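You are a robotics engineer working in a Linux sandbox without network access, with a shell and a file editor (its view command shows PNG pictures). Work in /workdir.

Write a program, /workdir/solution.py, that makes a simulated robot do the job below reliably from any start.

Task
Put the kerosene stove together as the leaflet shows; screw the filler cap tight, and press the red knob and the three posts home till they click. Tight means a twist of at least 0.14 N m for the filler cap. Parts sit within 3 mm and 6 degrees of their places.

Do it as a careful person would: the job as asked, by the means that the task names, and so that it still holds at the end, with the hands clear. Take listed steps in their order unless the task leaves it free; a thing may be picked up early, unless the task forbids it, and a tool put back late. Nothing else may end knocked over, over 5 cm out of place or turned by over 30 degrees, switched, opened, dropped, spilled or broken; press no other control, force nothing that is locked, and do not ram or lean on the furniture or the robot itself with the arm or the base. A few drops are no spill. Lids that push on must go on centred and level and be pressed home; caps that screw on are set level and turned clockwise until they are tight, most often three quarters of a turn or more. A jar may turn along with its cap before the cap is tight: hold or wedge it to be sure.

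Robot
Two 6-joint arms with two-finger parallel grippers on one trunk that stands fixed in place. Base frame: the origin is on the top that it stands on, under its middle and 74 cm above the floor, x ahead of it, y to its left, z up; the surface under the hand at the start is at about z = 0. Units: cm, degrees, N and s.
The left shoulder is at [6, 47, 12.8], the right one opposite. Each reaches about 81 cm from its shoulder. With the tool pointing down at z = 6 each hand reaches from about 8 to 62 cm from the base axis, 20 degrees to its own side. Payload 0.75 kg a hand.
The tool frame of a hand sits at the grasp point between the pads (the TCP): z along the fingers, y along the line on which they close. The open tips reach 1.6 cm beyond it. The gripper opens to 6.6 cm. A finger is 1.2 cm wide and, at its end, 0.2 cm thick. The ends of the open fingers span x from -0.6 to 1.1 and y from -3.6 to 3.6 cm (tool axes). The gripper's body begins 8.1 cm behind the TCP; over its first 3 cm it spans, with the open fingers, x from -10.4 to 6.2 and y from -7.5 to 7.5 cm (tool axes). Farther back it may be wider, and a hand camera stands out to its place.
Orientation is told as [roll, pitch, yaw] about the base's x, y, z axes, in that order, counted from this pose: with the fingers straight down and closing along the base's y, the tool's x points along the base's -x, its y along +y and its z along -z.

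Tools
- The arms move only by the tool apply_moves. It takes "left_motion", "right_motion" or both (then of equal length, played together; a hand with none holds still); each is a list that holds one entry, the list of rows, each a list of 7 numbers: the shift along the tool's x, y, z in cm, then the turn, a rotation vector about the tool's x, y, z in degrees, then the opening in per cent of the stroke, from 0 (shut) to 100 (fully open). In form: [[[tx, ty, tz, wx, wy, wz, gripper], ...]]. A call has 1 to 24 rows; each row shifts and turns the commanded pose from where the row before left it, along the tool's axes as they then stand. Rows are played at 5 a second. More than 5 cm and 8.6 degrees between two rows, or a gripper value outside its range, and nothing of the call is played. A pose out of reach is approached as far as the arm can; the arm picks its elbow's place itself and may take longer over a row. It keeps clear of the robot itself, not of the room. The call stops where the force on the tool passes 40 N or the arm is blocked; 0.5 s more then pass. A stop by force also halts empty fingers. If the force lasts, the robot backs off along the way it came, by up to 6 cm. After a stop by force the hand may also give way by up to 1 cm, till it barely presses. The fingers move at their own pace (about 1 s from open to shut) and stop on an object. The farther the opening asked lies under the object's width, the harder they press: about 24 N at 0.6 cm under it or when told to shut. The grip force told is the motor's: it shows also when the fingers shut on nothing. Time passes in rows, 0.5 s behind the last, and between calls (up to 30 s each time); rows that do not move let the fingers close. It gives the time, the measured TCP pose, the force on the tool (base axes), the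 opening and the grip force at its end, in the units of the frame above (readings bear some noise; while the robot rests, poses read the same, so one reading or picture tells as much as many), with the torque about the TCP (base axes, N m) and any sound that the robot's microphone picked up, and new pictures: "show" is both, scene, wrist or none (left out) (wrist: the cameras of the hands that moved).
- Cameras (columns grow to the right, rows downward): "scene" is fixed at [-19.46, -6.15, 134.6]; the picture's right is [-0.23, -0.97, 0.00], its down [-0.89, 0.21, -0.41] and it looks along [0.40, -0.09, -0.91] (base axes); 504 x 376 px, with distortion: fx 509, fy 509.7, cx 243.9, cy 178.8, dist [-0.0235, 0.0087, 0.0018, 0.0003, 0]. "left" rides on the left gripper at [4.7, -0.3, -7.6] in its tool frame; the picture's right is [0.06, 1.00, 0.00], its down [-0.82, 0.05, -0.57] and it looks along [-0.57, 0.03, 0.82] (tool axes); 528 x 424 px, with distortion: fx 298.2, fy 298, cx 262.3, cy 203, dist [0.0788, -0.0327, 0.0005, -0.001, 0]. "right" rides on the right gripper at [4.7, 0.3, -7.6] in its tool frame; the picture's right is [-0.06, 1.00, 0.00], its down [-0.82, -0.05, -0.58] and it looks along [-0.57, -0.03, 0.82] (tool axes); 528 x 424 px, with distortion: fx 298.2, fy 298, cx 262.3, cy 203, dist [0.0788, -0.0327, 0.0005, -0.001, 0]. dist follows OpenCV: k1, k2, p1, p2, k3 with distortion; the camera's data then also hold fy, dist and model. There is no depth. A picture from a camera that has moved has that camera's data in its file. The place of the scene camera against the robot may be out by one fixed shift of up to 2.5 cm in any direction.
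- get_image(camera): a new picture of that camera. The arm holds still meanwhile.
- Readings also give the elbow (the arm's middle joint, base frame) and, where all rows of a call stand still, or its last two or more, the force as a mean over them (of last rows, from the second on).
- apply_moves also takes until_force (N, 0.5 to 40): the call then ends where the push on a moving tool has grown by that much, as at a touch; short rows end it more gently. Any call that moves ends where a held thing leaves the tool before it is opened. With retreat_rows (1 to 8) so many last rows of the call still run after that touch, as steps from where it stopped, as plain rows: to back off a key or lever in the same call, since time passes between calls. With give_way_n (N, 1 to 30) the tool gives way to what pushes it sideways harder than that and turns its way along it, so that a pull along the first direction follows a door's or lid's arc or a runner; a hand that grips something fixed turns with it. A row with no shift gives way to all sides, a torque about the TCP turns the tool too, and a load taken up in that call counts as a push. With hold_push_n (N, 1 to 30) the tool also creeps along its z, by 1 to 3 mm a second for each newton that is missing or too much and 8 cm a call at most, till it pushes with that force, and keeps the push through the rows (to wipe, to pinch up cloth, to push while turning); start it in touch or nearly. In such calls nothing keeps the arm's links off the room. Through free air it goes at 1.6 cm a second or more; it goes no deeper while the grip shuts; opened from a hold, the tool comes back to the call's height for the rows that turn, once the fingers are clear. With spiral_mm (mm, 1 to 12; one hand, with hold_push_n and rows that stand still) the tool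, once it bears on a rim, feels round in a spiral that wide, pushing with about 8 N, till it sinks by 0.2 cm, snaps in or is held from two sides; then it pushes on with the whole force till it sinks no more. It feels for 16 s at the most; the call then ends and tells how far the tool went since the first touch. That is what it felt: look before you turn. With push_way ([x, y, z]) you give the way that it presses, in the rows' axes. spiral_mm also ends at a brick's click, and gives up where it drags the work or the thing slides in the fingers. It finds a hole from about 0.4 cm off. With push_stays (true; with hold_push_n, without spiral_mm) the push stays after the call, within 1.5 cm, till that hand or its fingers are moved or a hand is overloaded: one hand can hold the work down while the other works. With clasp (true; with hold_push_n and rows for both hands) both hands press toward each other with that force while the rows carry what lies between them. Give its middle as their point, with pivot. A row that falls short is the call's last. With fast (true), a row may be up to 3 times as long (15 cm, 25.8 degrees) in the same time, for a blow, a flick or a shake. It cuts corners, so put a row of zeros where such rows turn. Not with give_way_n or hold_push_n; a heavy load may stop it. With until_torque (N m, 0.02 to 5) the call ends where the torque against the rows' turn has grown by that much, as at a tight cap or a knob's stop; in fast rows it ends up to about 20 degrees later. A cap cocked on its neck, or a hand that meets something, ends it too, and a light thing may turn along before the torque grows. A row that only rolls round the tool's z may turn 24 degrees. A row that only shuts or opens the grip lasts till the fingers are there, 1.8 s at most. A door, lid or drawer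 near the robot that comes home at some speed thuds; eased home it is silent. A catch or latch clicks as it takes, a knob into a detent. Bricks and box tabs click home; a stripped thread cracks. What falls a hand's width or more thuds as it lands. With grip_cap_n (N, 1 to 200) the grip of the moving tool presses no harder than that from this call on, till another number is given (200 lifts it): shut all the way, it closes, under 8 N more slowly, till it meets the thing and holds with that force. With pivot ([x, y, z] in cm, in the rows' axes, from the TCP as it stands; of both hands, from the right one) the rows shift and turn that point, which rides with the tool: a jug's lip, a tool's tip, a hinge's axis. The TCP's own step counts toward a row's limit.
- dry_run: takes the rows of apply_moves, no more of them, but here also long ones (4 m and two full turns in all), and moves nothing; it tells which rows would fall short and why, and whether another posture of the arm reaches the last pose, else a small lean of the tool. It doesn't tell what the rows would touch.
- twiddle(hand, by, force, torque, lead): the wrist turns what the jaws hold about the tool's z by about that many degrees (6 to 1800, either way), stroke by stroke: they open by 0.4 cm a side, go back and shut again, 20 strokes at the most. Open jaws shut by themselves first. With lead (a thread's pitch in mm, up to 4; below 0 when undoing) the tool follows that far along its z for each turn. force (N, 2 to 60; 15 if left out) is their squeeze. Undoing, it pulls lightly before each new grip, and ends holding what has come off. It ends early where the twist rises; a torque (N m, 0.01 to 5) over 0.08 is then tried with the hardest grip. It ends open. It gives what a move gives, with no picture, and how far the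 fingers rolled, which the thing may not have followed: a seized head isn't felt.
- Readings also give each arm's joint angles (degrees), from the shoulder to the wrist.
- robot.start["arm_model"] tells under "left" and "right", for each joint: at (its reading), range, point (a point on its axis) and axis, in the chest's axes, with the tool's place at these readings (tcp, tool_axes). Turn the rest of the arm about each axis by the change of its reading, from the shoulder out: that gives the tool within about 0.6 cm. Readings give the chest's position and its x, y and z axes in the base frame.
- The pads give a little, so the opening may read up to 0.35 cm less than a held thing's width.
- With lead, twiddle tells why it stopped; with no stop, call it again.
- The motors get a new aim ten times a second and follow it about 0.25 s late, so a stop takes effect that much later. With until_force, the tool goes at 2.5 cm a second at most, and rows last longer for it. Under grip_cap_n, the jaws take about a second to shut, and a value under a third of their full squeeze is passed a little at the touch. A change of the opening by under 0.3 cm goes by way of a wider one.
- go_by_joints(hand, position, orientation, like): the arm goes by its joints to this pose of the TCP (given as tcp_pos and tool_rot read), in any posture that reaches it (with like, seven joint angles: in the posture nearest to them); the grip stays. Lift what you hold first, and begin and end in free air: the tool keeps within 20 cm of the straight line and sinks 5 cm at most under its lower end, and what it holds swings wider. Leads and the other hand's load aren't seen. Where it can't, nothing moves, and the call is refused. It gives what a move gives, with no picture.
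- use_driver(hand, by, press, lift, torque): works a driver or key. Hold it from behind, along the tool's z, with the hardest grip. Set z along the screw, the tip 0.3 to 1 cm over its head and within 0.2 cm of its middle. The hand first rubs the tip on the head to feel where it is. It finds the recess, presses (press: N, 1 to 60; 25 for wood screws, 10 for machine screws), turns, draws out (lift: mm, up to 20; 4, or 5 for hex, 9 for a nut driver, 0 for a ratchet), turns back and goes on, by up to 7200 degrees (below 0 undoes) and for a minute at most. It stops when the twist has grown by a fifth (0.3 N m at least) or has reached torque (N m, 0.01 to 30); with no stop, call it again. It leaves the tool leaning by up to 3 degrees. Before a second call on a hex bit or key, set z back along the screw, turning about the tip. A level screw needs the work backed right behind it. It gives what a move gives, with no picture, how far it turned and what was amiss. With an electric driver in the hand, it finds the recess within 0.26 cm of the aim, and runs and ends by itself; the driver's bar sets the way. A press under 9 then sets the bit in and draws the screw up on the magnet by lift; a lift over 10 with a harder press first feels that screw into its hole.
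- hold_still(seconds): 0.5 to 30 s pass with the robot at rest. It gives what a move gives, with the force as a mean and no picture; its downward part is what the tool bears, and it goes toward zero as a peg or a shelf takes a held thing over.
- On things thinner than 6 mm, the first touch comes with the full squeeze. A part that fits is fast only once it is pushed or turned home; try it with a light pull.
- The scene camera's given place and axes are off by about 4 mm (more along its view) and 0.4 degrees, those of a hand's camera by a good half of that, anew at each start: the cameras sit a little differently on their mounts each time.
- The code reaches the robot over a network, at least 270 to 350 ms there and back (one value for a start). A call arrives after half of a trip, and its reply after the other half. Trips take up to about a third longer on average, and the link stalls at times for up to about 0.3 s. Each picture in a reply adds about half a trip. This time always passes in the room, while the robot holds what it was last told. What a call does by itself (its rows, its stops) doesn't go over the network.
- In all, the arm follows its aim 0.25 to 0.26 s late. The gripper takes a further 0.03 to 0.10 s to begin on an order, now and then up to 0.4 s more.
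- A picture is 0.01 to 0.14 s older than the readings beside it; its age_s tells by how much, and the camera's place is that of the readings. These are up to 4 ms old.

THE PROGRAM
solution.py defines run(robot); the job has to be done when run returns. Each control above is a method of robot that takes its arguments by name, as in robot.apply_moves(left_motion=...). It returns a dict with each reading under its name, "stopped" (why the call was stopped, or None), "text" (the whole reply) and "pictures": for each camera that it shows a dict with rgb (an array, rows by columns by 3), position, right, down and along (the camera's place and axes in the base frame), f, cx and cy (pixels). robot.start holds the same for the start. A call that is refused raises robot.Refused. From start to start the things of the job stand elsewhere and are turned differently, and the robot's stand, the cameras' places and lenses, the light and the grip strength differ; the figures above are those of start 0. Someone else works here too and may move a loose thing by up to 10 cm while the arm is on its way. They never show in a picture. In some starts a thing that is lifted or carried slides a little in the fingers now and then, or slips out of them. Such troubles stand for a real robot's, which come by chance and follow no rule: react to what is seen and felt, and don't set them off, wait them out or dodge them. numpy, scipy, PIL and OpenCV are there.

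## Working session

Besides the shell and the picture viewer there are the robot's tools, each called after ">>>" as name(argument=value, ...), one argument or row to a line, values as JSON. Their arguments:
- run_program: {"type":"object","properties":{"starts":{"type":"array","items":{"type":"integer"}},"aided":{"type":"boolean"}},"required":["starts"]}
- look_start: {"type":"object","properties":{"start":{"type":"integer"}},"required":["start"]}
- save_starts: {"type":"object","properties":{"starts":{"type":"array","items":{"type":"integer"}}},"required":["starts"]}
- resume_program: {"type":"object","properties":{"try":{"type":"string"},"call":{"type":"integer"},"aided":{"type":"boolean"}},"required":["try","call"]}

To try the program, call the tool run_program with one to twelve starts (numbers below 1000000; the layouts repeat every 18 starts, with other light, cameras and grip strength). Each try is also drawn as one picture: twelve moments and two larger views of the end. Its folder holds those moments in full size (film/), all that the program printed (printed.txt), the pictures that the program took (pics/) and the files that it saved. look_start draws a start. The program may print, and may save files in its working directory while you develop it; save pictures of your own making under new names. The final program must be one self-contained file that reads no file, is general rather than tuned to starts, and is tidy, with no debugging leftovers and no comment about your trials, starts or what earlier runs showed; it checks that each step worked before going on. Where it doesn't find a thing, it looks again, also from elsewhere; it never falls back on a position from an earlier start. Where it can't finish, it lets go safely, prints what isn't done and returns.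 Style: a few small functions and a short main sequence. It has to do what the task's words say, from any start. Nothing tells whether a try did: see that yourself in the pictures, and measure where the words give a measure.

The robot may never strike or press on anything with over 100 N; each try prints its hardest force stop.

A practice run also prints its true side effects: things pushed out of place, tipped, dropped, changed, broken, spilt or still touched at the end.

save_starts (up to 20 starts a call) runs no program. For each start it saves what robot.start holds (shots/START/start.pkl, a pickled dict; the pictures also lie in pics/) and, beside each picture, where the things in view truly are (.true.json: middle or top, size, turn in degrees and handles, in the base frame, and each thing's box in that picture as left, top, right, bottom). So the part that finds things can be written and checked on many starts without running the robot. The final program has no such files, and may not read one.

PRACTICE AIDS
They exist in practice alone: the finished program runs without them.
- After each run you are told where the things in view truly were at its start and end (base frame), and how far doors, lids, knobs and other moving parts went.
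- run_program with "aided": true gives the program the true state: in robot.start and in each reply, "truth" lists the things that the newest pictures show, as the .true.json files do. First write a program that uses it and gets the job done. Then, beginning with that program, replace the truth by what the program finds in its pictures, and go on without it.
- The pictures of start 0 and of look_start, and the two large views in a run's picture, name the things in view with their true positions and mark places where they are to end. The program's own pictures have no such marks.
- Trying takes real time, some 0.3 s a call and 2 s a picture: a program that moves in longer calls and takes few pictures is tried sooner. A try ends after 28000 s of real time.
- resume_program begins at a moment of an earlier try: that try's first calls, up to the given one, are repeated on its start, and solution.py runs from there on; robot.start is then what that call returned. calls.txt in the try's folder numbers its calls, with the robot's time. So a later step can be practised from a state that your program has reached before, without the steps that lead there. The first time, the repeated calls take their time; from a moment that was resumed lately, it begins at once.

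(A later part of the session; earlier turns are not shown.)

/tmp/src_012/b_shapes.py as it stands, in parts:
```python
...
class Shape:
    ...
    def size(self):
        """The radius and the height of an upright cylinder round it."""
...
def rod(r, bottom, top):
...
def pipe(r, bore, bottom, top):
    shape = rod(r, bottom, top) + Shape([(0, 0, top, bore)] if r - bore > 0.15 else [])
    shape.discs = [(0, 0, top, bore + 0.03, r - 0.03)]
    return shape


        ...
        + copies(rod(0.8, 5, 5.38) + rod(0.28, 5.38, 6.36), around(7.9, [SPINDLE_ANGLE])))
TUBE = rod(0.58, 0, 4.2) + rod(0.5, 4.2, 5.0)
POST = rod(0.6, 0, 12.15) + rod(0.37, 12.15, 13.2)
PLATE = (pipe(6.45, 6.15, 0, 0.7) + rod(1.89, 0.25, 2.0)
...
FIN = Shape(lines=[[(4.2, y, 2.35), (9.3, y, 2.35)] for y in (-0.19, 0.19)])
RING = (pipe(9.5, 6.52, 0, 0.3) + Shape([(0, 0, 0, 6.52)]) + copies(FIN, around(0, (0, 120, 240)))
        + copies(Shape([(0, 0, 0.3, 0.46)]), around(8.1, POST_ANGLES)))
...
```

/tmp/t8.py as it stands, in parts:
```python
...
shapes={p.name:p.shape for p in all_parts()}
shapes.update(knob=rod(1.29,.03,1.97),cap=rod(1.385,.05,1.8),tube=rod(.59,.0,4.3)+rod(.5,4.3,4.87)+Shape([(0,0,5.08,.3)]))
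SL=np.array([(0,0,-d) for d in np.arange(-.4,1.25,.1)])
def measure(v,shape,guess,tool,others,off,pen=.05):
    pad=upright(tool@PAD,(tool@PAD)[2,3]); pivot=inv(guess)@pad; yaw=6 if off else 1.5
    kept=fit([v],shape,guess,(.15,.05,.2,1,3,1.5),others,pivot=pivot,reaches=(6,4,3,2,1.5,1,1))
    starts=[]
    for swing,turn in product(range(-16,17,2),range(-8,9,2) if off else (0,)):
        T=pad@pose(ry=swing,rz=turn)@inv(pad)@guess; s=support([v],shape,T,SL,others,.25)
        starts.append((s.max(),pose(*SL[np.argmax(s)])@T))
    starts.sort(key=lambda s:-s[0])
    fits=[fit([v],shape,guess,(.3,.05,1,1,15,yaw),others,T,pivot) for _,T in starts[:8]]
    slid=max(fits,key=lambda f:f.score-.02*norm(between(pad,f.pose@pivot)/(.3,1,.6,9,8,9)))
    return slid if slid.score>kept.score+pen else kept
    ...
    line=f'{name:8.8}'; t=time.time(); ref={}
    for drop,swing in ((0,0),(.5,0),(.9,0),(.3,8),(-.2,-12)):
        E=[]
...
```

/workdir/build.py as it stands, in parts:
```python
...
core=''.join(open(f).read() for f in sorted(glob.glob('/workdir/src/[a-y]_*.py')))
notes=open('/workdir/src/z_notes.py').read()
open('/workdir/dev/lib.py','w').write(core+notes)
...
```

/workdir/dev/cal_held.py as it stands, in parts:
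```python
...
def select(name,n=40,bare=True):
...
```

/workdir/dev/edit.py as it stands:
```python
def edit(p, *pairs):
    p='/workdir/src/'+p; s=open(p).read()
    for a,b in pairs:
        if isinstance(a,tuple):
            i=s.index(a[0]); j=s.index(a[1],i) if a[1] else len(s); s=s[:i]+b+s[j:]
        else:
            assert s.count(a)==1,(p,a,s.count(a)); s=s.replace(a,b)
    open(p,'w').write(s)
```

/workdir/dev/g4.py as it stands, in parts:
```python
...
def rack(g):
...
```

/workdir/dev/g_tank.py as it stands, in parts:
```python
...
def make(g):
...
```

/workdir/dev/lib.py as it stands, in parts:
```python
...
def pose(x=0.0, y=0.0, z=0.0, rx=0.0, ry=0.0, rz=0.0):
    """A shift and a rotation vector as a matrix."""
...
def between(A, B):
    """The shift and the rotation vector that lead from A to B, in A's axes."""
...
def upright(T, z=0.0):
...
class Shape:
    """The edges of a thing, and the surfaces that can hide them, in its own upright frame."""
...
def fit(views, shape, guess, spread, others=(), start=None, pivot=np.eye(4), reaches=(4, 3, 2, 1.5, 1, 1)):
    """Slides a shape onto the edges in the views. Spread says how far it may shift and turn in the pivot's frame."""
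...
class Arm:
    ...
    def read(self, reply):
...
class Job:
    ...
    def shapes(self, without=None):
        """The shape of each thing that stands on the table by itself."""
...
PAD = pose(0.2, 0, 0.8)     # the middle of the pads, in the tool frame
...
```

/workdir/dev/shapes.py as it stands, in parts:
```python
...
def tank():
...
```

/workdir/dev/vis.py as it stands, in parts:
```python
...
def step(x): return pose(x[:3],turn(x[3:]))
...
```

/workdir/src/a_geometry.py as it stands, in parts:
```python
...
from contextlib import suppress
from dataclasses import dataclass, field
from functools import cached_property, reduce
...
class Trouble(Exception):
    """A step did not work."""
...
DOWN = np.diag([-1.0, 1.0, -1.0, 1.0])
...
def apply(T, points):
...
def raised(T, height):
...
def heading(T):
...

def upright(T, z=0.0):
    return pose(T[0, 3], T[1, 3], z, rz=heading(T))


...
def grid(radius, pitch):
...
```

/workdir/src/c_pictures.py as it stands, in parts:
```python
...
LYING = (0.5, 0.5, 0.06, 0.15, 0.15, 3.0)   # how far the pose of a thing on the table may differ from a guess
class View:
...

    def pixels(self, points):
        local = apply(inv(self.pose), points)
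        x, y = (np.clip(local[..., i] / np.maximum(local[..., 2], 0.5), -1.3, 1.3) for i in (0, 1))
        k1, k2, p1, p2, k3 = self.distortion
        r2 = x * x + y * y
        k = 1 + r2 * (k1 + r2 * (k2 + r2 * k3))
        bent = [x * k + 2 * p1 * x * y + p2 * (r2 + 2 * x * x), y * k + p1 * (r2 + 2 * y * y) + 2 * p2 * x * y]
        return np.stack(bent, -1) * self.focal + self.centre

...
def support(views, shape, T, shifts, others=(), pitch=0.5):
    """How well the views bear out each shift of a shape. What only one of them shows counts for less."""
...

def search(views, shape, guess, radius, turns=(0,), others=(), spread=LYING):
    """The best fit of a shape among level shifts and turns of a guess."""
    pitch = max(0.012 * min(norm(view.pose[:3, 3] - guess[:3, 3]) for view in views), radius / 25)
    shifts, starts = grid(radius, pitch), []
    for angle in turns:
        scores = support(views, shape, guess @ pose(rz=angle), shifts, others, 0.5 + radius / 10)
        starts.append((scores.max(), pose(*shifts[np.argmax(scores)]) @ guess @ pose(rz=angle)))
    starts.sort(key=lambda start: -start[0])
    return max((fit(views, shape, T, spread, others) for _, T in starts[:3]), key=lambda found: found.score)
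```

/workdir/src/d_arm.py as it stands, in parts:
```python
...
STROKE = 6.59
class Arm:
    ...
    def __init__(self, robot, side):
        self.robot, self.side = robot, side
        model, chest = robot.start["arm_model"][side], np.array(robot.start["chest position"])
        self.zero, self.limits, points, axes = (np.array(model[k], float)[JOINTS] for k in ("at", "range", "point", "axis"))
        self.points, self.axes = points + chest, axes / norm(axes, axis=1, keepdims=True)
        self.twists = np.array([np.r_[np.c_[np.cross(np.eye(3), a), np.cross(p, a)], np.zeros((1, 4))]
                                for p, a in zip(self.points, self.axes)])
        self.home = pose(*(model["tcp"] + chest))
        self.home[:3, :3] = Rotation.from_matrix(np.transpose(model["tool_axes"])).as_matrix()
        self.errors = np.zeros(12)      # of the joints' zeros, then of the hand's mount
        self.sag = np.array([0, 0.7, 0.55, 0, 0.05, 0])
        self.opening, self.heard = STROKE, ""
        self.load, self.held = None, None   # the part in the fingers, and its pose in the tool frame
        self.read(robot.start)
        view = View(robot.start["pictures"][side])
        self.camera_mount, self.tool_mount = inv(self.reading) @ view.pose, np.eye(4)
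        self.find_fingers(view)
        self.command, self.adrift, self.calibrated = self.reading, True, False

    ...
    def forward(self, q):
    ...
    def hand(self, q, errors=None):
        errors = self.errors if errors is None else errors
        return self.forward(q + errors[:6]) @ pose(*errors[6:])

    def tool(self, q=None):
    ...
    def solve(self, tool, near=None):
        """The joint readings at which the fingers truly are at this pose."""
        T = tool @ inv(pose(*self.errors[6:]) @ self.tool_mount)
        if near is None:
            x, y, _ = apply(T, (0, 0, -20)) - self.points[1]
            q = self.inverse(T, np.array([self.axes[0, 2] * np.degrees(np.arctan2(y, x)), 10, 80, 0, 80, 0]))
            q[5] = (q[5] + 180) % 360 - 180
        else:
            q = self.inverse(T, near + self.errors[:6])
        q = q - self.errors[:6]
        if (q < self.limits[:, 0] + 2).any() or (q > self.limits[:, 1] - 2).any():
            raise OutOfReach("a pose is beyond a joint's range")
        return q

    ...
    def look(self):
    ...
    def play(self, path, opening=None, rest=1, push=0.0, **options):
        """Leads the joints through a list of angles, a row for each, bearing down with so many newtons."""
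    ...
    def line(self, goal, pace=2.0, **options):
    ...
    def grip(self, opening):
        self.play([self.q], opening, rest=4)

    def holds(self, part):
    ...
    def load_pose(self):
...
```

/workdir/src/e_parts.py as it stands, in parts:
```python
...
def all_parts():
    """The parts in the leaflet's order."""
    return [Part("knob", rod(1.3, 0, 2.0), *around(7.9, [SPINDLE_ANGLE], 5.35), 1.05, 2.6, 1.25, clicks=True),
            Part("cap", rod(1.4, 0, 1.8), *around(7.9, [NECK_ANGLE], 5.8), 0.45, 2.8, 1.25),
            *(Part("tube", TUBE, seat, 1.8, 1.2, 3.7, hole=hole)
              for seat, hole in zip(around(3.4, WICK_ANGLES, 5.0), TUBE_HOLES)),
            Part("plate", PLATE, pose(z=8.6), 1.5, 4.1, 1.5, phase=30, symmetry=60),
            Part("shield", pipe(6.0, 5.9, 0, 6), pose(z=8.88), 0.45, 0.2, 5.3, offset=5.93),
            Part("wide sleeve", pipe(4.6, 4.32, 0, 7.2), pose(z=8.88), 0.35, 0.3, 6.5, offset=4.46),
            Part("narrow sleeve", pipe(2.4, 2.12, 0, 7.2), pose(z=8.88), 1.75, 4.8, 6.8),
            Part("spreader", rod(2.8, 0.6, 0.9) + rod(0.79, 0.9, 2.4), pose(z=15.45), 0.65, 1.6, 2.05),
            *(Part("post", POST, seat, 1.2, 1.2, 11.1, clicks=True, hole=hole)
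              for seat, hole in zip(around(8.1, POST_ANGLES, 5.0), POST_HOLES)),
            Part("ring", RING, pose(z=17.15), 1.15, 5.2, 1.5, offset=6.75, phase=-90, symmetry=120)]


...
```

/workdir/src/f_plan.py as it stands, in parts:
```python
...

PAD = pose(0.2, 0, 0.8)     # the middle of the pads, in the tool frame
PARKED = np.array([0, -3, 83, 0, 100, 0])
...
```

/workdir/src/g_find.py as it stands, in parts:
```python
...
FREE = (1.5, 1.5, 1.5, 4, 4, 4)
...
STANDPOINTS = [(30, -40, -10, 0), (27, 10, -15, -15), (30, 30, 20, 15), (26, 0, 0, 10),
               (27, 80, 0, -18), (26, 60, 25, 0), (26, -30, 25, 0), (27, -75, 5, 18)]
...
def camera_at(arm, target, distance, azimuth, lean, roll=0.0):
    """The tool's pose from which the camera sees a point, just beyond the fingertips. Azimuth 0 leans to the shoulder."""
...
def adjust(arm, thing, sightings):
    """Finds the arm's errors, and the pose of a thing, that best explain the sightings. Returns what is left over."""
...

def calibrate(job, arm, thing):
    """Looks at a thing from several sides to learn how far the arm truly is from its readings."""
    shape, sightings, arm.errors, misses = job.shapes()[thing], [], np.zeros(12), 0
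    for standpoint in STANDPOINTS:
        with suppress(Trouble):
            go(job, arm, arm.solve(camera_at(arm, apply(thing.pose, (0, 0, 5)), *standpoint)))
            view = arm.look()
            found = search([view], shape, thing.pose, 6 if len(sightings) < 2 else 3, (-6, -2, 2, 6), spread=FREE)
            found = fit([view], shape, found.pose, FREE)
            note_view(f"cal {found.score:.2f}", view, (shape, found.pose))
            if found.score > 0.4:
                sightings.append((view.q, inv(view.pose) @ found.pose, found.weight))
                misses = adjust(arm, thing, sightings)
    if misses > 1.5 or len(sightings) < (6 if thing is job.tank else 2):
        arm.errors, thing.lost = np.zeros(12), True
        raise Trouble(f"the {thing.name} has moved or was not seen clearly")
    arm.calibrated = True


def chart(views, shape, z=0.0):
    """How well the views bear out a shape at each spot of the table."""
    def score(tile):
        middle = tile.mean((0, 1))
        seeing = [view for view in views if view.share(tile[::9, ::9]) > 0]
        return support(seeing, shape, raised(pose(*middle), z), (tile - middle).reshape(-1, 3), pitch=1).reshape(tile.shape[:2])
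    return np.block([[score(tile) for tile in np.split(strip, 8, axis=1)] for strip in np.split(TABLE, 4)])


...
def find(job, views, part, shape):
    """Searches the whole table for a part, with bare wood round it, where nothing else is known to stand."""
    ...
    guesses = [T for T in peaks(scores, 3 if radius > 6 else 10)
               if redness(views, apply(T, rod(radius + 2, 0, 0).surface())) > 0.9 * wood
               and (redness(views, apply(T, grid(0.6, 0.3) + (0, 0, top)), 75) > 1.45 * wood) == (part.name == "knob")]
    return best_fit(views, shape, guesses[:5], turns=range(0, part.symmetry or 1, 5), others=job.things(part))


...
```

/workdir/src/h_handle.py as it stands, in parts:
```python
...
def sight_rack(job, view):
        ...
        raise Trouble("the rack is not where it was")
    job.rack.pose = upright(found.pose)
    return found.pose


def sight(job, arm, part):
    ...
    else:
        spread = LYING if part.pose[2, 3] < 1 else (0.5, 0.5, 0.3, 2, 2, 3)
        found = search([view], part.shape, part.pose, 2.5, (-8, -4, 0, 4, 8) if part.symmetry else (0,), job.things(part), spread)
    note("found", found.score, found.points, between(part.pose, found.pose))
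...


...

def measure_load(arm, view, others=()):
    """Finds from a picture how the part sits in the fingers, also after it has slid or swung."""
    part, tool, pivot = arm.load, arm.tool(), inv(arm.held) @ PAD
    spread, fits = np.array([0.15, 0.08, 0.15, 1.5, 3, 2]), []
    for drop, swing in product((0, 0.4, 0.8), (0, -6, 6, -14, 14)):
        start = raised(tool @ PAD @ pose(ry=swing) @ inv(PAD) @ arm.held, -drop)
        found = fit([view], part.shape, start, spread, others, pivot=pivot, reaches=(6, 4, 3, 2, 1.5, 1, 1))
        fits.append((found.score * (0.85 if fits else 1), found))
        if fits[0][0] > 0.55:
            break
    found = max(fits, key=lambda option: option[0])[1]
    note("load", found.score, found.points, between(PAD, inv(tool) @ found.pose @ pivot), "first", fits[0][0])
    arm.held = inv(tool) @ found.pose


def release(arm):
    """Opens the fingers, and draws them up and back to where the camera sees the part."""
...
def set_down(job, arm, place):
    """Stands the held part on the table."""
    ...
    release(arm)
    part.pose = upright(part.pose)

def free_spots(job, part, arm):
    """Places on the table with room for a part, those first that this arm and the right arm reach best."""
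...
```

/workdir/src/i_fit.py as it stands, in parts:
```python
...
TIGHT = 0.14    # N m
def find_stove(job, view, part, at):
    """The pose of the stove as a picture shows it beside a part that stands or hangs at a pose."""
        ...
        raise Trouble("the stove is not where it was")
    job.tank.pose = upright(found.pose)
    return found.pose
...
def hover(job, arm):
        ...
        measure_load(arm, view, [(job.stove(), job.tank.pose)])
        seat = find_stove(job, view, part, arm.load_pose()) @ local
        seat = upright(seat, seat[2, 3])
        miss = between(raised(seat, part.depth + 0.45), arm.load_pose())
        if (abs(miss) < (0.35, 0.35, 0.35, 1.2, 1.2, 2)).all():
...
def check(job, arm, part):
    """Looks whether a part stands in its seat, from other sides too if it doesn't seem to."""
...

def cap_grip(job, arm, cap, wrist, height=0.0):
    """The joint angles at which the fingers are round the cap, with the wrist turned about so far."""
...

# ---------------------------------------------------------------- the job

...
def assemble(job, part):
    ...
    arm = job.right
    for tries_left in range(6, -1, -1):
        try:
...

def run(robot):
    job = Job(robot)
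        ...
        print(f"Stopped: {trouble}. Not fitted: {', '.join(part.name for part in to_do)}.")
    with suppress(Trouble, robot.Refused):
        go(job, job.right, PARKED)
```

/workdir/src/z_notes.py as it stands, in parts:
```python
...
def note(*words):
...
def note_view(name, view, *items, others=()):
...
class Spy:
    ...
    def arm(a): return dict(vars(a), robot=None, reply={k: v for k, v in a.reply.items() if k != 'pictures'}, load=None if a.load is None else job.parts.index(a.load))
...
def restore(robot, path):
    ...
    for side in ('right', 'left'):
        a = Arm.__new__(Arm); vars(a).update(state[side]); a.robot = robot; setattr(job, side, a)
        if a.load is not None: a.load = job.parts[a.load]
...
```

View /workdir/v/a.png

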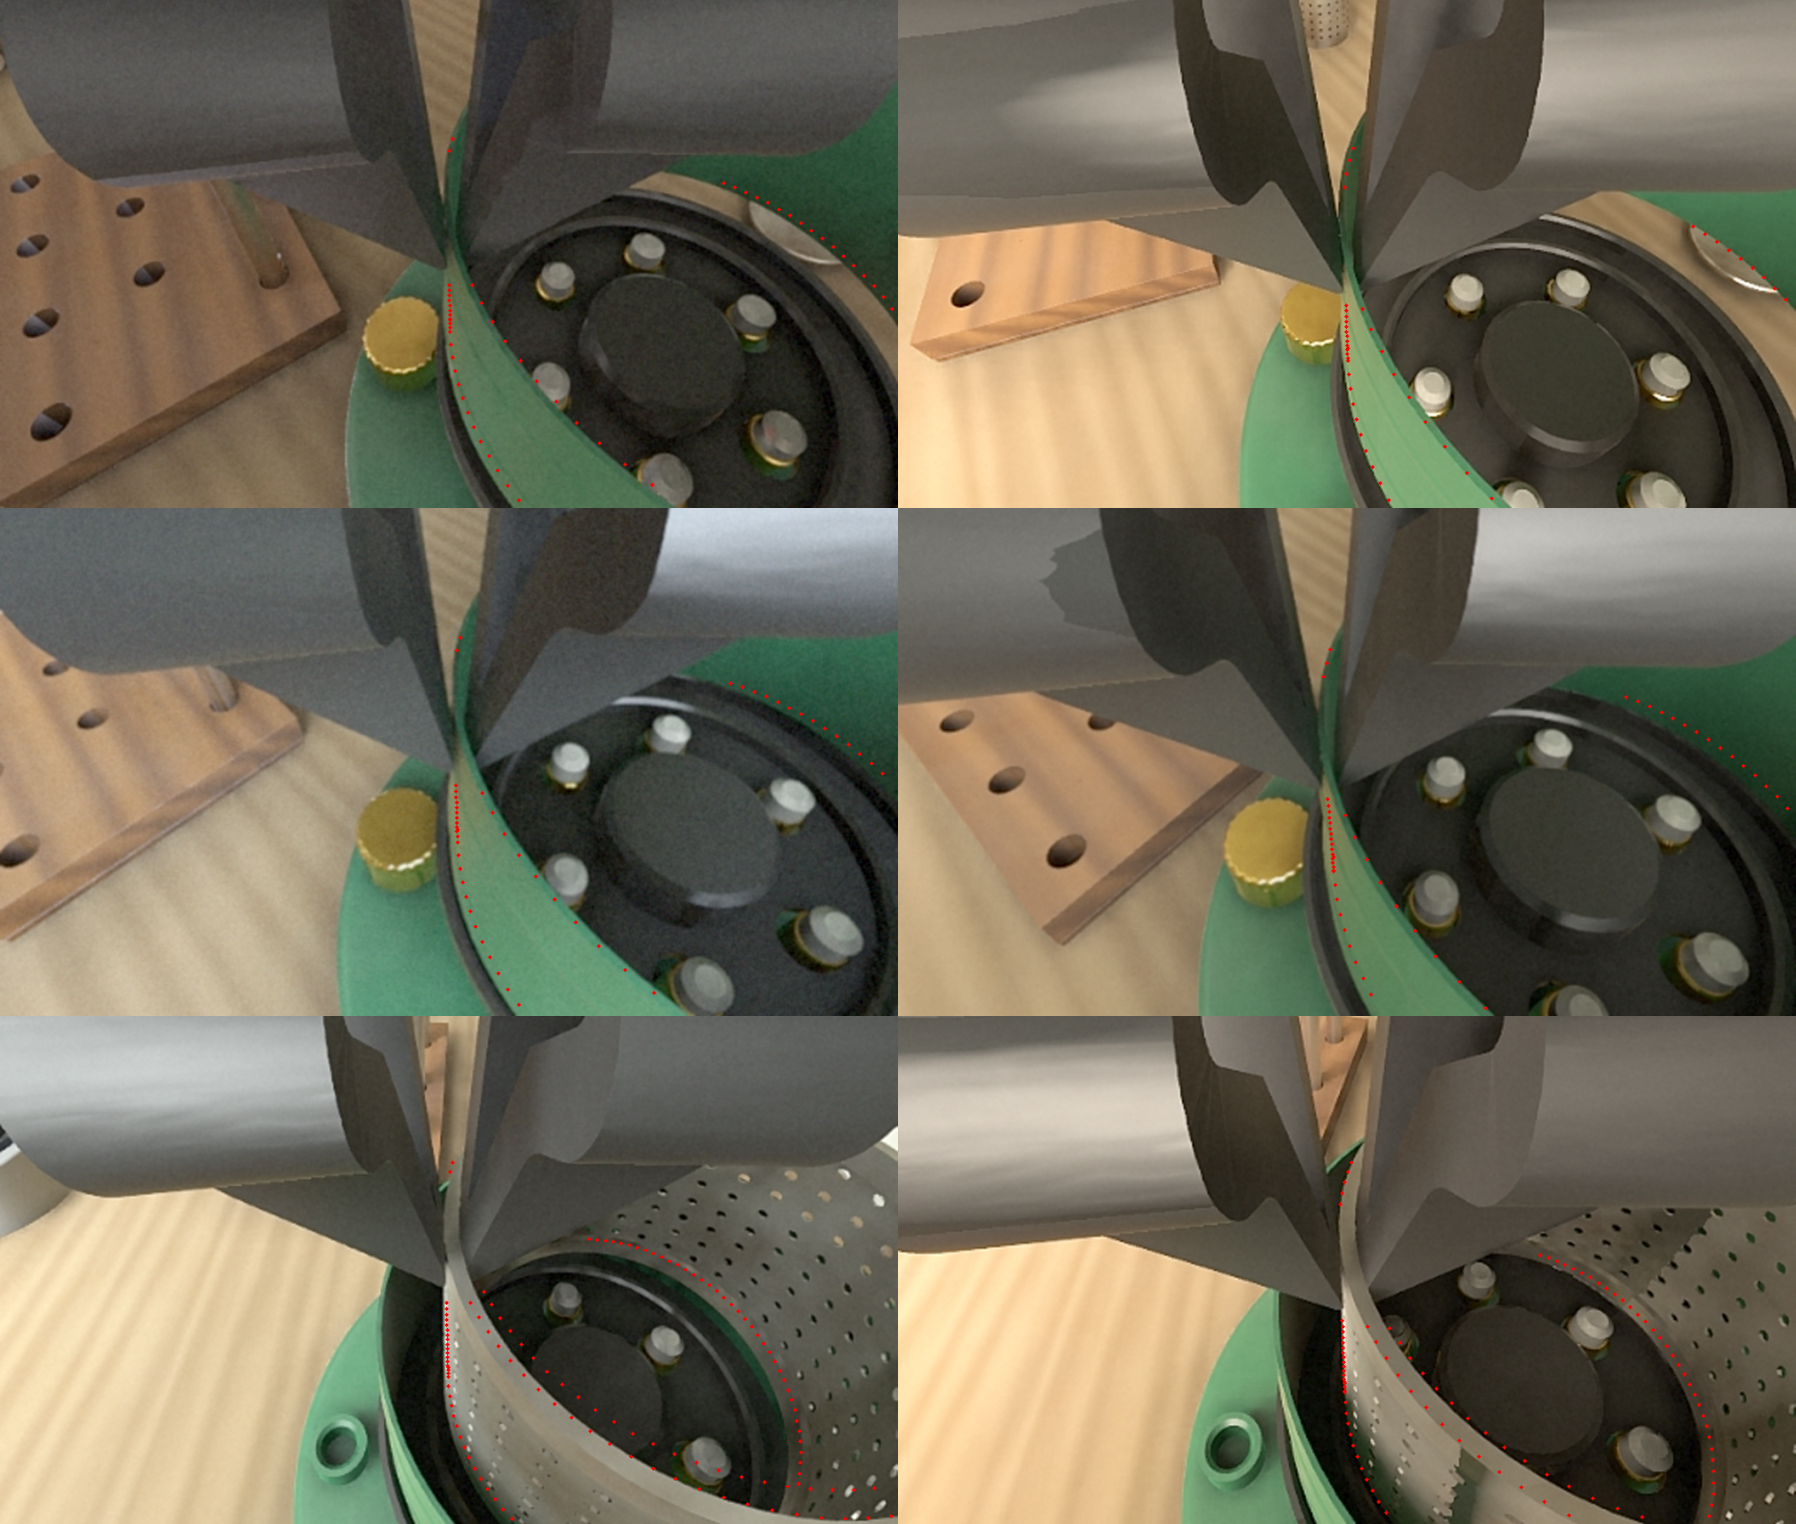

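```bash
cd /workdir && cat > /tmp/t7.py <<'EOF'
import sys; sys.path.insert(0,'/workdir/dev')
from cal_held import *
def go(name,shape,sel):
    res=[]
    for o,v in sel:
        P=o['tool']@PAD; P=upright(P,P[2,3]); T0=o['T0']; pivot=inv(T0)@P
        f=max((fit([v],shape,T0,(.15,.05,.1,1,1.5,3),(),P@pose(rz=a)@inv(P)@T0,pivot) for a in ((0,-2.5,2.5) if name in('shield','wide sleeve') else (0,))),key=lambda f:f.score)
        res.append([f.score,f.points,*between(P,f.pose@pivot)])
    return np.array(res)
def scan(name,make,x,steps,rounds=2):
    sel=select(name,13,name=='narrow sleeve')
    def f(x):
        r=go(name,make(*x),sel); return r[:,0].mean(),r
    x=list(x); best,r=f(x); print('start',np.median(r,0))
    for _ in range(rounds):
        for i,s in enumerate(steps):
            for d in (s,-s):
                while s:
                    y=list(x); y[i]=round(y[i]+d,3); v,q=f(y)
                    if v>best: best,x,r=v,y,q
                    else: break
    print(name,x,np.median(r,0),r.std(0)[[0,2,4,6,7]],flush=True)
def sl(r,bore,top,rb,bb):
    return Shape([(0,0,0,rb),(0,0,0,bb),(0,0,top,r),(0,0,top,bore)],[(0,0,0,rb,top),(0,0,0,bb,top)],[(0,0,top,bore+.03,r-.03)])
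if sys.argv[1]=='a':
    scan('shield',sl,(6,5.88,6,6,5.88),(.03,.03,0,.03,.03))
    scan('shield',lambda b,rb,bb:Shape([(0,0,0,rb),(0,0,0,bb),(0,0,6,b)],[(0,0,0,rb,6),(0,0,0,bb,6)]),(5.88,6,5.88),(.03,.03,.03))
    scan('spreader',lambda r,z,b,h,t:Shape([(0,0,z,r),(0,0,.9,b),(0,0,t,h)],[(0,0,.9,b,t-.9)],[(0,0,z,0,r-.03),(0,0,t,0,h-.03)]),(2.8,.8,.79,.68,2.4),(.03,.05,.02,.03,.05))
    scan('spreader',lambda r,z,R,Z,h:Shape([(0,0,z,r),(0,0,Z,R),(0,0,.9,.79),(0,0,2.4,h)],[(0,0,.9,.79,1.3)],[(0,0,Z,0,R-.03),(0,0,2.4,0,h-.03)]),(2.8,.72,2.68,.9,.66),(.03,.05,.03,.05,.03))
else:
    scan('wide sleeve',sl,(4.6,4.32,7.2,4.6,4.32),(.03,.03,0,.03,.03))
    scan('narrow sleeve',sl,(2.4,2.12,7.2,2.4,2.12),(.02,.02,0,.02,.03))
EOF
time (python3 /tmp/t7.py a > /tmp/o1 &  python3 /tmp/t7.py b > /tmp/o2; wait); cat /tmp/o1 /tmp/o2
```

```text
start [ 0.52 64.5   0.02 -0.02 -0.02 -0.45  0.23 -0.7 ]
shield [6, 5.88, 6, 6.09, 5.82] [ 0.7  67.    0.01 -0.03 -0.01 -0.32  0.42 -0.54] [0.04 0.02 0.02 0.29 0.7 ]
start [ 0.48 52.    0.03 -0.01 -0.02 -0.43  0.29 -1.28]
shield [6.06, 6.12, 5.88] [ 0.77 55.   -0.   -0.01 -0.02 -0.5   0.12  0.07] [0.05 0.02 0.02 0.32 0.73]
start [ 0.59 60.   -0.03  0.01  0.05  0.06  0.12  0.  ]
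spreader [2.83, 0.9, 0.75, 0.65, 2.4] [ 0.66 60.   -0.06  0.01 -0.01 -0.02 -0.12 -0.  ] [0.05 0.02 0.01 0.2  0.03]
start [ 0.58 94.   -0.04  0.01  0.05  0.08 -0.08 -0.01]
spreader [2.8, 0.82, 2.68, 0.95, 0.66] [ 0.67 92.   -0.02  0.01  0.07  0.09  0.2  -0.  ] [0.04 0.02 0.03 0.25 0.02]
start [  0.75 114.5    0.02  -0.01   0.02   0.17   0.23  -0.63]
wide sleeve [4.6, 4.32, 7.2, 4.63, 4.29] [  0.76 112.5    0.02  -0.01   0.01  -0.12   0.22  -0.59] [0.05 0.03 0.03 0.35 1.2 ]
start [  0.66 207.    -0.01   0.01   0.02   0.11   0.03  -0.  ]
narrow sleeve [2.36, 2.12, 7.2, 2.38, 2.15] [  0.71 203.     0.03   0.     0.07   0.16   0.08   0.01] [0.09 0.03 0.08 0.36 0.03]
real	0m32.325s
user	0m50.825s
sys	0m0.670s
```

```bash
cd /workdir && cat > /tmp/e2.py <<'EOF'
import sys; sys.path.insert(0,'dev')
from edit import edit
edit('b_shapes.py',
("""    shape = rod(r, bottom, top) + Shape([(0, 0, top, bore)] if r - bore > 0.15 else [])
    shape.discs = [(0, 0, top, bore + 0.03, r - 0.03)]
    return shape
""","""    return Shape([(0, 0, bottom, r), (0, 0, top, r), (0, 0, top, bore)], [(0, 0, bottom, r, top - bottom)],
                 [(0, 0, top, bore + 0.03, r - 0.03)])


def sleeve(r, bore, top):
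    return pipe(r, bore, 0, top) + Shape([(0, 0, 0, bore)], [(0, 0, 0, bore, top)])
"""),
("TUBE = rod(0.58, 0, 4.2) + rod(0.5, 4.2, 5.0)\n","TUBE = rod(0.59, 0, 4.3) + rod(0.5, 4.3, 4.87) + Shape([(0, 0, 5.08, 0.3)])\n"),
("FIN = ","""SPREADER = Shape([(0, 0, 0.78, 2.8), (0, 0, 0.9, 2.68), (0, 0, 0.9, 0.79), (0, 0, 2.38, 0.66)],
                 [(0, 0, 0.9, 0.79, 1.3), (0, 0, 0.6, 2.78, 0.15)], [(0, 0, 0.9, 0, 2.65), (0, 0, 2.38, 0, 0.63)])
FIN = """),
("RING = (pipe(9.5, 6.52, 0, 0.3) + Shape([(0, 0, 0, 6.52)]) + copies","RING = (sleeve(9.5, 6.52, 0.3) + copies"))
edit('e_parts.py',
("rod(1.3, 0, 2.0)","rod(1.29, 0.03, 1.97)"),("rod(1.4, 0, 1.8)","rod(1.385, 0.05, 1.8)"),
("pipe(6.0, 5.9, 0, 6)","sleeve(6.06, 5.85, 6)"),("pipe(4.6, 4.32, 0, 7.2)","sleeve(4.61, 4.31, 7.2)"),("pipe(2.4, 2.12, 0, 7.2)","sleeve(2.39, 2.12, 7.2)"),
("rod(2.8, 0.6, 0.9) + rod(0.79, 0.9, 2.4)","SPREADER"))
EOF
python3 /tmp/e2.py && python3 build.py lib && python3 - <<'EOF'
s=open('/tmp/t8.py').read()
a=s.index('shapes.update'); b=s.index('SL=')
s=s[:a]+s[b:]
s=s.replace("product(range(-16,17,2),range(-8,9,2) if off else (0,))","product(range(-16,17,2) if not off else (0,),range(-4,5,2) if off else (0,))").replace("(.3,.05,1,1,15,yaw)","(.3,.05,1,1,15,1.5) if not off else (.1,.05,1,1,2,3)").replace("(.15,.05,.2,1,3,1.5)","(.15,.05,.2,1,3,2)").replace("(.3,8),(-.2,-12)):","(.3,8*(not off)),(-.2,-12*(not off))):")
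open('/tmp/t8.py','w').write(s)
EOF
time (python3 /tmp/t8.py spreader,"narrow sleeve",ring > /tmp/o1 &  python3 /tmp/t8.py "shield,wide sleeve" > /tmp/o2; wait); cat /tmp/o1 /tmp/o2 | grep -v " 0\.[4-7][0-9]* \[ *-*0\.0[0-9]* *-*0\.[0-9]* *-*0\.0"
```

```text
spreader | 0.03 0.13 0.4 bad 0 | 0.01 0.02 0.2 bad 0 | 0.01 0.02 0.1 bad 0 | 0.01 0.02 0.1 bad 0 | 0.01 0.02 0.2 bad 0 / 21 0.11s
narrow s | 0.05 0.09 0.3 bad 2 | 0.00 0.00 0.0 bad 0 | 0.00 0.00 0.0 bad 0 | 0.00 0.00 0.0 bad 0 | 0.00 0.00 0.0 bad 0 / 21 0.14s
    013_start44 655 0.52 [ 0.   -0.03  0.04 -0.41  0.87  0.58]
    013_start44 657 0.54 [-0.   -0.02  0.04 -0.43  0.82  0.56]
    013_start44 659 0.54 [ 0.   -0.02  0.05 -0.45  0.81  0.56]
    013_start48 516 0.61 [-0.   -0.02  0.02 -0.38  0.82 -0.02]
    013_start48 518 0.6 [-0.   -0.02  0.02 -0.36  0.82  0.01]
    013_start48 520 0.6 [-0.   -0.02  0.02 -0.35  0.86  0.06]
ring     | 0.03 0.06 0.8 bad 0 | 0.01 0.02 0.1 bad 0 | 0.01 0.02 0.1 bad 0 | 0.03 0.04 0.1 bad 0 | 0.02 0.02 0.1 bad 0 / 14 0.11s
    010_start30 327 0.61 [ 0.02 -0.03  0.12 -0.76 -0.05 -2.  ]
    010_start30 331 0.55 [ 0.   -0.02 -0.28 -0.96 -0.49 -0.46]
    010_start33 337 0.52 [ 0.   -0.01  0.05 -0.29 -0.45 -0.03]
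    012_start36 353 0.59 [-0.01 -0.01  0.11 -0.03  0.45  0.23]
    013_start46 348 0.59 [ 0.01 -0.02 -0.   -0.77 -0.08 -0.15]
    013_start47 378 0.59 [ 0.01 -0.01 -0.13 -1.17 -0.4  -0.06]
    013_start48 358 0.61 [ 0.02 -0.02  0.1  -0.83 -0.02 -1.38]
    013_start49 678 0.61 [ 0.   -0.01  0.09 -0.27  0.37 -0.11]
shield   | 0.11 0.06 0.8 bad 2 | 0.05 0.13 0.5 bad 2 | 0.04 0.13 0.7 bad 1 | 0.05 0.15 0.7 bad 2 | 0.05 0.08 0.4 bad 3 / 14 0.08s
    010_start33 360 0.8 [0.07 0.03 0.05 0.51 0.46 4.65]
    012_start43 399 0.77 [-0.03 -0.01  0.11 -0.04  0.51  0.39]
    013_start44 481 0.68 [ 0.03 -0.03  0.1  -0.79  0.3  -0.55]
wide sle | 0.14 0.05 0.6 bad 4 | 0.00 0.00 0.0 bad 0 | 0.00 0.01 0.0 bad 0 | 0.00 0.00 0.0 bad 0 | 0.01 0.02 0.0 bad 0 / 14 0.08s
real	0m34.630s
user	0m45.183s
sys	0m0.925s
```

```bash
cd /workdir && cat > /tmp/e3.py <<'EOF'
import sys; sys.path.insert(0,'dev')
from edit import edit
edit('a_geometry.py',("from dataclasses","from copy import copy\nfrom dataclasses"),
("def upright(T, z=0.0):\n    return pose(T[0, 3], T[1, 3], z, rz=heading(T))","def upright(T, z=None):\n    return pose(T[0, 3], T[1, 3], T[2, 3] if z is None else z, rz=heading(T))"))
edit('b_shapes.py',(("SPREADER = ","FIN = "),"""SPREADER = Shape([(0, 0, 0.88, 2.8), (0, 0, 1.0, 2.68), (0, 0, 1.0, 0.79), (0, 0, 2.4, 0.66)],
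                 [(0, 0, 1.0, 0.79, 1.2), (0, 0, 0.6, 2.78, 0.25)], [(0, 0, 1.0, 0, 2.65), (0, 0, 2.4, 0, 0.63)])
"""))
edit('c_pictures.py',("    def pixels(self, points):","""    def unmasked(self):
        view = copy(self)
        view.free = np.ones_like(self.free)
        return view

    def pixels(self, points):"""))
edit('d_arm.py',
("        self.sag = np.array([0, 0.7","        self.base = np.eye(4)           # brings what this arm sees into line with the other\n        self.sag = np.array([0, 0.7"),
("return self.forward(q + errors[:6]) @ pose","return self.base @ self.forward(q + errors[:6]) @ pose"),
("T = tool @ inv(pose(*self.errors[6:])","T = inv(self.base) @ tool @ inv(pose(*self.errors[6:])"),
("""        self.play([self.q], opening, rest=4)
""","""        \"\"\"Shuts the fingers as the arm stands, or takes the strain off the arm and opens them.\"\"\"
        self.play([self.q] if opening else [], opening, rest=5)
"""))
edit('f_plan.py',("PAD = pose(0.2, 0, 0.8) ","PAD = pose(0.27, 0, 0.8)"))
edit('g_find.py',
(("def calibrate(job","def chart"),'''def calibrate(job, arm, thing):
    """Looks at a thing from several sides to learn how far the arm truly is from its readings."""
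    shape, known, sightings, misses = job.shapes()[thing], thing.pose, [], 0
    for standpoint in STANDPOINTS:
        with suppress(Trouble):
            go(job, arm, arm.solve(camera_at(arm, apply(thing.pose, (0, 0, 5)), *standpoint)))
            view = arm.look()
            found = search([view], shape, thing.pose, 6 if len(sightings) < 2 else 3, (-6, -2, 2, 6), spread=FREE)
            found = fit([view], shape, found.pose, FREE)
            note_view(f"cal {found.score:.2f}", view, (shape, found.pose))
            if found.score > 0.4:
                sightings.append((view.q, inv(view.pose) @ found.pose, found.weight))
                misses = adjust(arm, thing, sightings)
    if misses > 1.5 or len(sightings) < (6 if arm is job.right else 2):
        arm.errors, thing.pose, thing.lost = np.zeros(12), known, True
        raise Trouble(f"the {thing.name} has moved or was not seen clearly")
    if arm is job.left:
        arm.base, thing.pose = known @ inv(thing.pose), known
    arm.calibrated = True


'''),
("apply(T, grid(0.6, 0.3) + (0, 0, top)), 75) > 1.45 * wood)","apply(T, grid(0.9, 0.3) + (0, 0, top)), 90) > 1.3 * wood)"))
edit('h_handle.py',
("job.rack.pose = upright(found.pose)","job.rack.pose = upright(found.pose, 0)"),
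("""        spread = LYING if part.pose[2, 3] < 1 else (0.5, 0.5, 0.3, 2, 2, 3)
        found = search([view], part.shape, part.pose, 2.5,""","""        radius, spread = (2.5, LYING) if part.pose[2, 3] < 1 else (0.7, (0.5, 0.5, 0.3, 2, 2, 3))
        found = search([view], part.shape, part.pose, radius,"""),
(("def measure_load","def release"),'''def measure_load(arm, view, others=()):
    """Finds from a picture how the part sits in the fingers, also after it has slid down or swung."""
    part, guess, pad = arm.load, arm.load_pose(), upright(arm.tool() @ PAD)
    view = view.unmasked() if part.shape.size()[0] < part.width / 2 + 0.1 else view
    axis, loose = ((0, 0, 0.25), (0.1, 0.05, 1, 1, 2, 3)) if part.offset else ((0, 1, 0), (0.3, 0.05, 1, 1, 15, 1.5))
    swung = [pad @ pose(0, 0, 0, *np.multiply(axis, angle)) @ inv(pad) @ guess for angle in range(-16, 17, 2)]
    starts = likeliest([view], part.shape, swung, np.outer(np.arange(-0.4, 1.3, 0.1), (0, 0, -1)), others, 0.25)
    kept = fit([view], part.shape, guess, (0.15, 0.05, 0.2, 1, 3, 2), others, guess, inv(guess) @ pad, (6, 4, 3, 2, 1.5, 1, 1))
    slid = max((fit([view], part.shape, guess, loose, others, start, inv(guess) @ pad) for start in starts[:8]),
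               key=lambda found: found.score - norm(between(pad, found.pose @ inv(guess) @ pad) / (15, 50, 30, 450, 400, 450)))
    found = slid if slid.score > kept.score + 0.06 else kept
    note("load", found.score, found.points, between(pad, found.pose @ inv(guess) @ pad), "kept", kept.score, "slid", slid.score)
    arm.held = inv(arm.tool()) @ found.pose


'''),
("    part.pose = upright(part.pose)","    part.pose = upright(part.pose, 0)"))
edit('c_pictures.py',
(("def search(views",""),'''def likeliest(views, shape, poses, shifts, others, pitch):
    """Each pose with its best shift, those first that the views bear out best."""
    scores = np.array([support(views, shape, T, shifts, others, pitch) for T in poses])
    return [pose(*shifts[np.argmax(scores[i])]) @ poses[i] for i in np.argsort(-scores.max(1))]


def search(views, shape, guess, radius, turns=(0,), others=(), spread=LYING):
    """The best fit of a shape among level shifts and turns of a guess."""
    shifts = grid(radius, max(0.012 * min(norm(view.pose[:3, 3] - guess[:3, 3]) for view in views), radius / 25))
    starts = likeliest(views, shape, [guess @ pose(rz=angle) for angle in turns], shifts, others, 0.5 + radius / 10)
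    return max((fit(views, shape, start, spread, others) for start in starts[:3]), key=lambda found: found.score)


'''))
edit('i_fit.py',
("job.tank.pose = upright(found.pose)","job.tank.pose = upright(found.pose, 0)"),
("""        seat = find_stove(job, view, part, arm.load_pose()) @ local
        seat = upright(seat, seat[2, 3])
""","""        seat = upright(find_stove(job, view, part, arm.load_pose()) @ local)
"""),
(("def cap_grip","# ---------------------------------------------------------------- the job"),'''def cap_grip(arm, cap, wrist, height=0.0):
    """The joint angles at which the fingers are round the cap, with the wrist turned about so far."""
    middle = apply(cap.pose, (0, 0, cap.level + height))
    x, y = middle[:2] - arm.points[0, :2]
    return arm.solve(pose(*middle, rz=np.degrees(np.arctan2(y, x)) - wrist) @ DOWN @ inv(PAD))


def sweep(arm, cap, start, end, height=0.0, push=0.0):
    """Turns the fingers about the cap's axis. Returns the torque against a clockwise turn at the end."""
    wrists = np.linspace(start, end, abs(end - start) // 8 + 2)[1:]
    arm.play([cap_grip(arm, cap, wrist, height) for wrist in wrists], rest=2, push=push)
    note("twist", end, arm.reply["right_moment"][2], arm.reply["right_force"], arm.width, (arm.tool() - arm.tool(cap_grip(arm, cap, end, height)))[:3, 3])
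    return arm.reply[arm.side + "_moment"][2]


def centre_on(arm, cap):
    """Measures the cap between the open fingers, and brings them to its middle."""
    found = search([arm.look()], cap.shape, cap.pose, 0.6, spread=(0.3, 0.3, 0.15, 0.3, 0.3, 1))
    note("centre", found.score, found.points, (found.pose - cap.pose)[:3, 3], found.pose[2, 3])
    if found.score < 0.3:
        raise Trouble("the cap is not between the fingers")
    cap.pose = upright(found.pose)
    for _ in range(3):
        miss = between(arm.tool(cap_grip(arm, cap, -140)), arm.tool())
        note("miss", miss)
        if norm(miss[:2]) > 0.12:
            arm.play([cap_grip(arm, cap, -140)])


def stroke(arm, cap, friction):
    """Grips the cap and turns it, step by step. Returns whether it has stood fast while the fingers slid round it."""
    centre_on(arm, cap)
    arm.grip(0)
    fast = []
    for wrist in range(-102, 165, 38):
        fast.append(sweep(arm, cap, wrist - 38, wrist, push=3) > friction + TIGHT)
        cap.turned += 38 * (not any(fast))
        if sum(fast[-3:]) == 2:
            break
    stands = sum(fast[-3:]) == 2
    if stands and cap.turned < 200:
        sweep(arm, cap, wrist, -165)
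        arm.grip(cap.width + 1.4)
        cap.turned, cap.placed = 0, False
        raise Trouble("the cap has jammed")
    arm.grip(cap.width + 1.4)
    if not stands:
        sweep(arm, cap, wrist, -140, 0.1)
    return stands


def screw_tight(job, arm, cap):
    go(job, arm, cap_grip(arm, cap, -165, 3))
    friction = np.mean([sweep(arm, cap, wrist, wrist + 8, 3) for wrist in (-164, -156, -148)])
    arm.line(arm.tool(cap_grip(arm, cap, -140)), pace=0.8, opening=cap.width + 1.4)
    tight = any(stroke(arm, cap, friction) for _ in range(8))
    arm.line(raised(arm.tool(), 6), opening=STROKE)
    if not tight:
        raise Trouble("the cap has not come tight")
    cap.seat[2, 3] = 5.3
    check(job, arm, cap)


'''),
("for tries_left in range(6, -1, -1):","for tries_left in range(9, -1, -1):"),
("""    with suppress(Trouble, robot.Refused):
        go(job, job.right, PARKED)
""","""    for arm in (job.left, job.right):
        with suppress(Trouble, robot.Refused):
            put_away(job, arm)
"""),
("def run(robot):",'''def put_away(job, arm):
    """Stands what the hand still holds on a free spot, and parks the arm."""
    for spot in free_spots(job, arm.load, arm)[:20:4] if arm.load else ():
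        with suppress(Trouble):
            if arm.load:
                set_down(job, arm, spot)
    go(job, arm, PARKED)


def run(robot):'''))
edit('z_notes.py',("a.robot = robot; setattr","a.robot = robot; a.base = getattr(a, 'base', np.eye(4)); setattr"))
EOF
python3 /tmp/e3.py && grep -n "upright(" src/*.py | cut -c1-170; python3 build.py && python3 build.py lib && python3 -c "import solution"; cat dev/x4.py
```

```text
src/a_geometry.py:61:def upright(T, z=None):
src/g_find.py:81:    return upright(fits[np.argmax(merits)].pose, guesses[0][2, 3]) if max(merits, default=0) > 0.085 else None
src/h_handle.py:16:    job.rack.pose = upright(found.pose, 0)
src/h_handle.py:66:    part, guess, pad = arm.load, arm.load_pose(), upright(arm.tool() @ PAD)
src/h_handle.py:101:    part.pose = upright(part.pose, 0)
src/i_fit.py:19:    job.tank.pose = upright(found.pose, 0)
src/i_fit.py:56:        seat = upright(find_stove(job, view, part, arm.load_pose()) @ local)
src/i_fit.py:94:    part.seat, part.placed = inv(job.tank.pose) @ upright(seat, part.seat[2, 3]), True
src/i_fit.py:145:    cap.pose = upright(found.pose)

def run(robot):
    job = restore(robot, '/workdir/runs/010_start30/cp/153.pkl'); arm = job.right; cap = job.parts[1]
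    def hold(height):
        tool = raised(job.tank.pose @ cap.seat, cap.level + 0.8 + height) @ DOWN
        return tool @ pose(rz=-60 - arm.solve(tool)[5])
    go(job, arm, arm.solve(hold(3)))
    note_truth(arm, cap, look=True)
    for stroke in range(2):
        arm.line(hold(0), pace=0.8, opening=cap.width + 1.4)
        note("miss", between(hold(0), arm.tool()))
        arm.play([arm.q], opening=0, rest=3)
        note("grip", arm.q[5], arm.reply["right_force"], arm.reply["right_moment"], arm.width, arm.reply['right_grip_force'])
        for step in [2] * 8 + [4] * 4 + [8] * 2:
            arm.send([(0, 0, 0, 0, 0, step)] + [np.zeros(6)] * 2)
            note("twist", step, arm.q[5], between(hold(0), arm.tool())[:3], arm.reply["right_force"], arm.reply["right_moment"], arm.width)
        arm.opening = cap.width + 1.4
        arm.send([np.zeros(6)] * 4)
        note("open", arm.q[5], arm.reply["right_force"], arm.reply["right_moment"], arm.width)
        note_truth(arm, cap, look=True)
```

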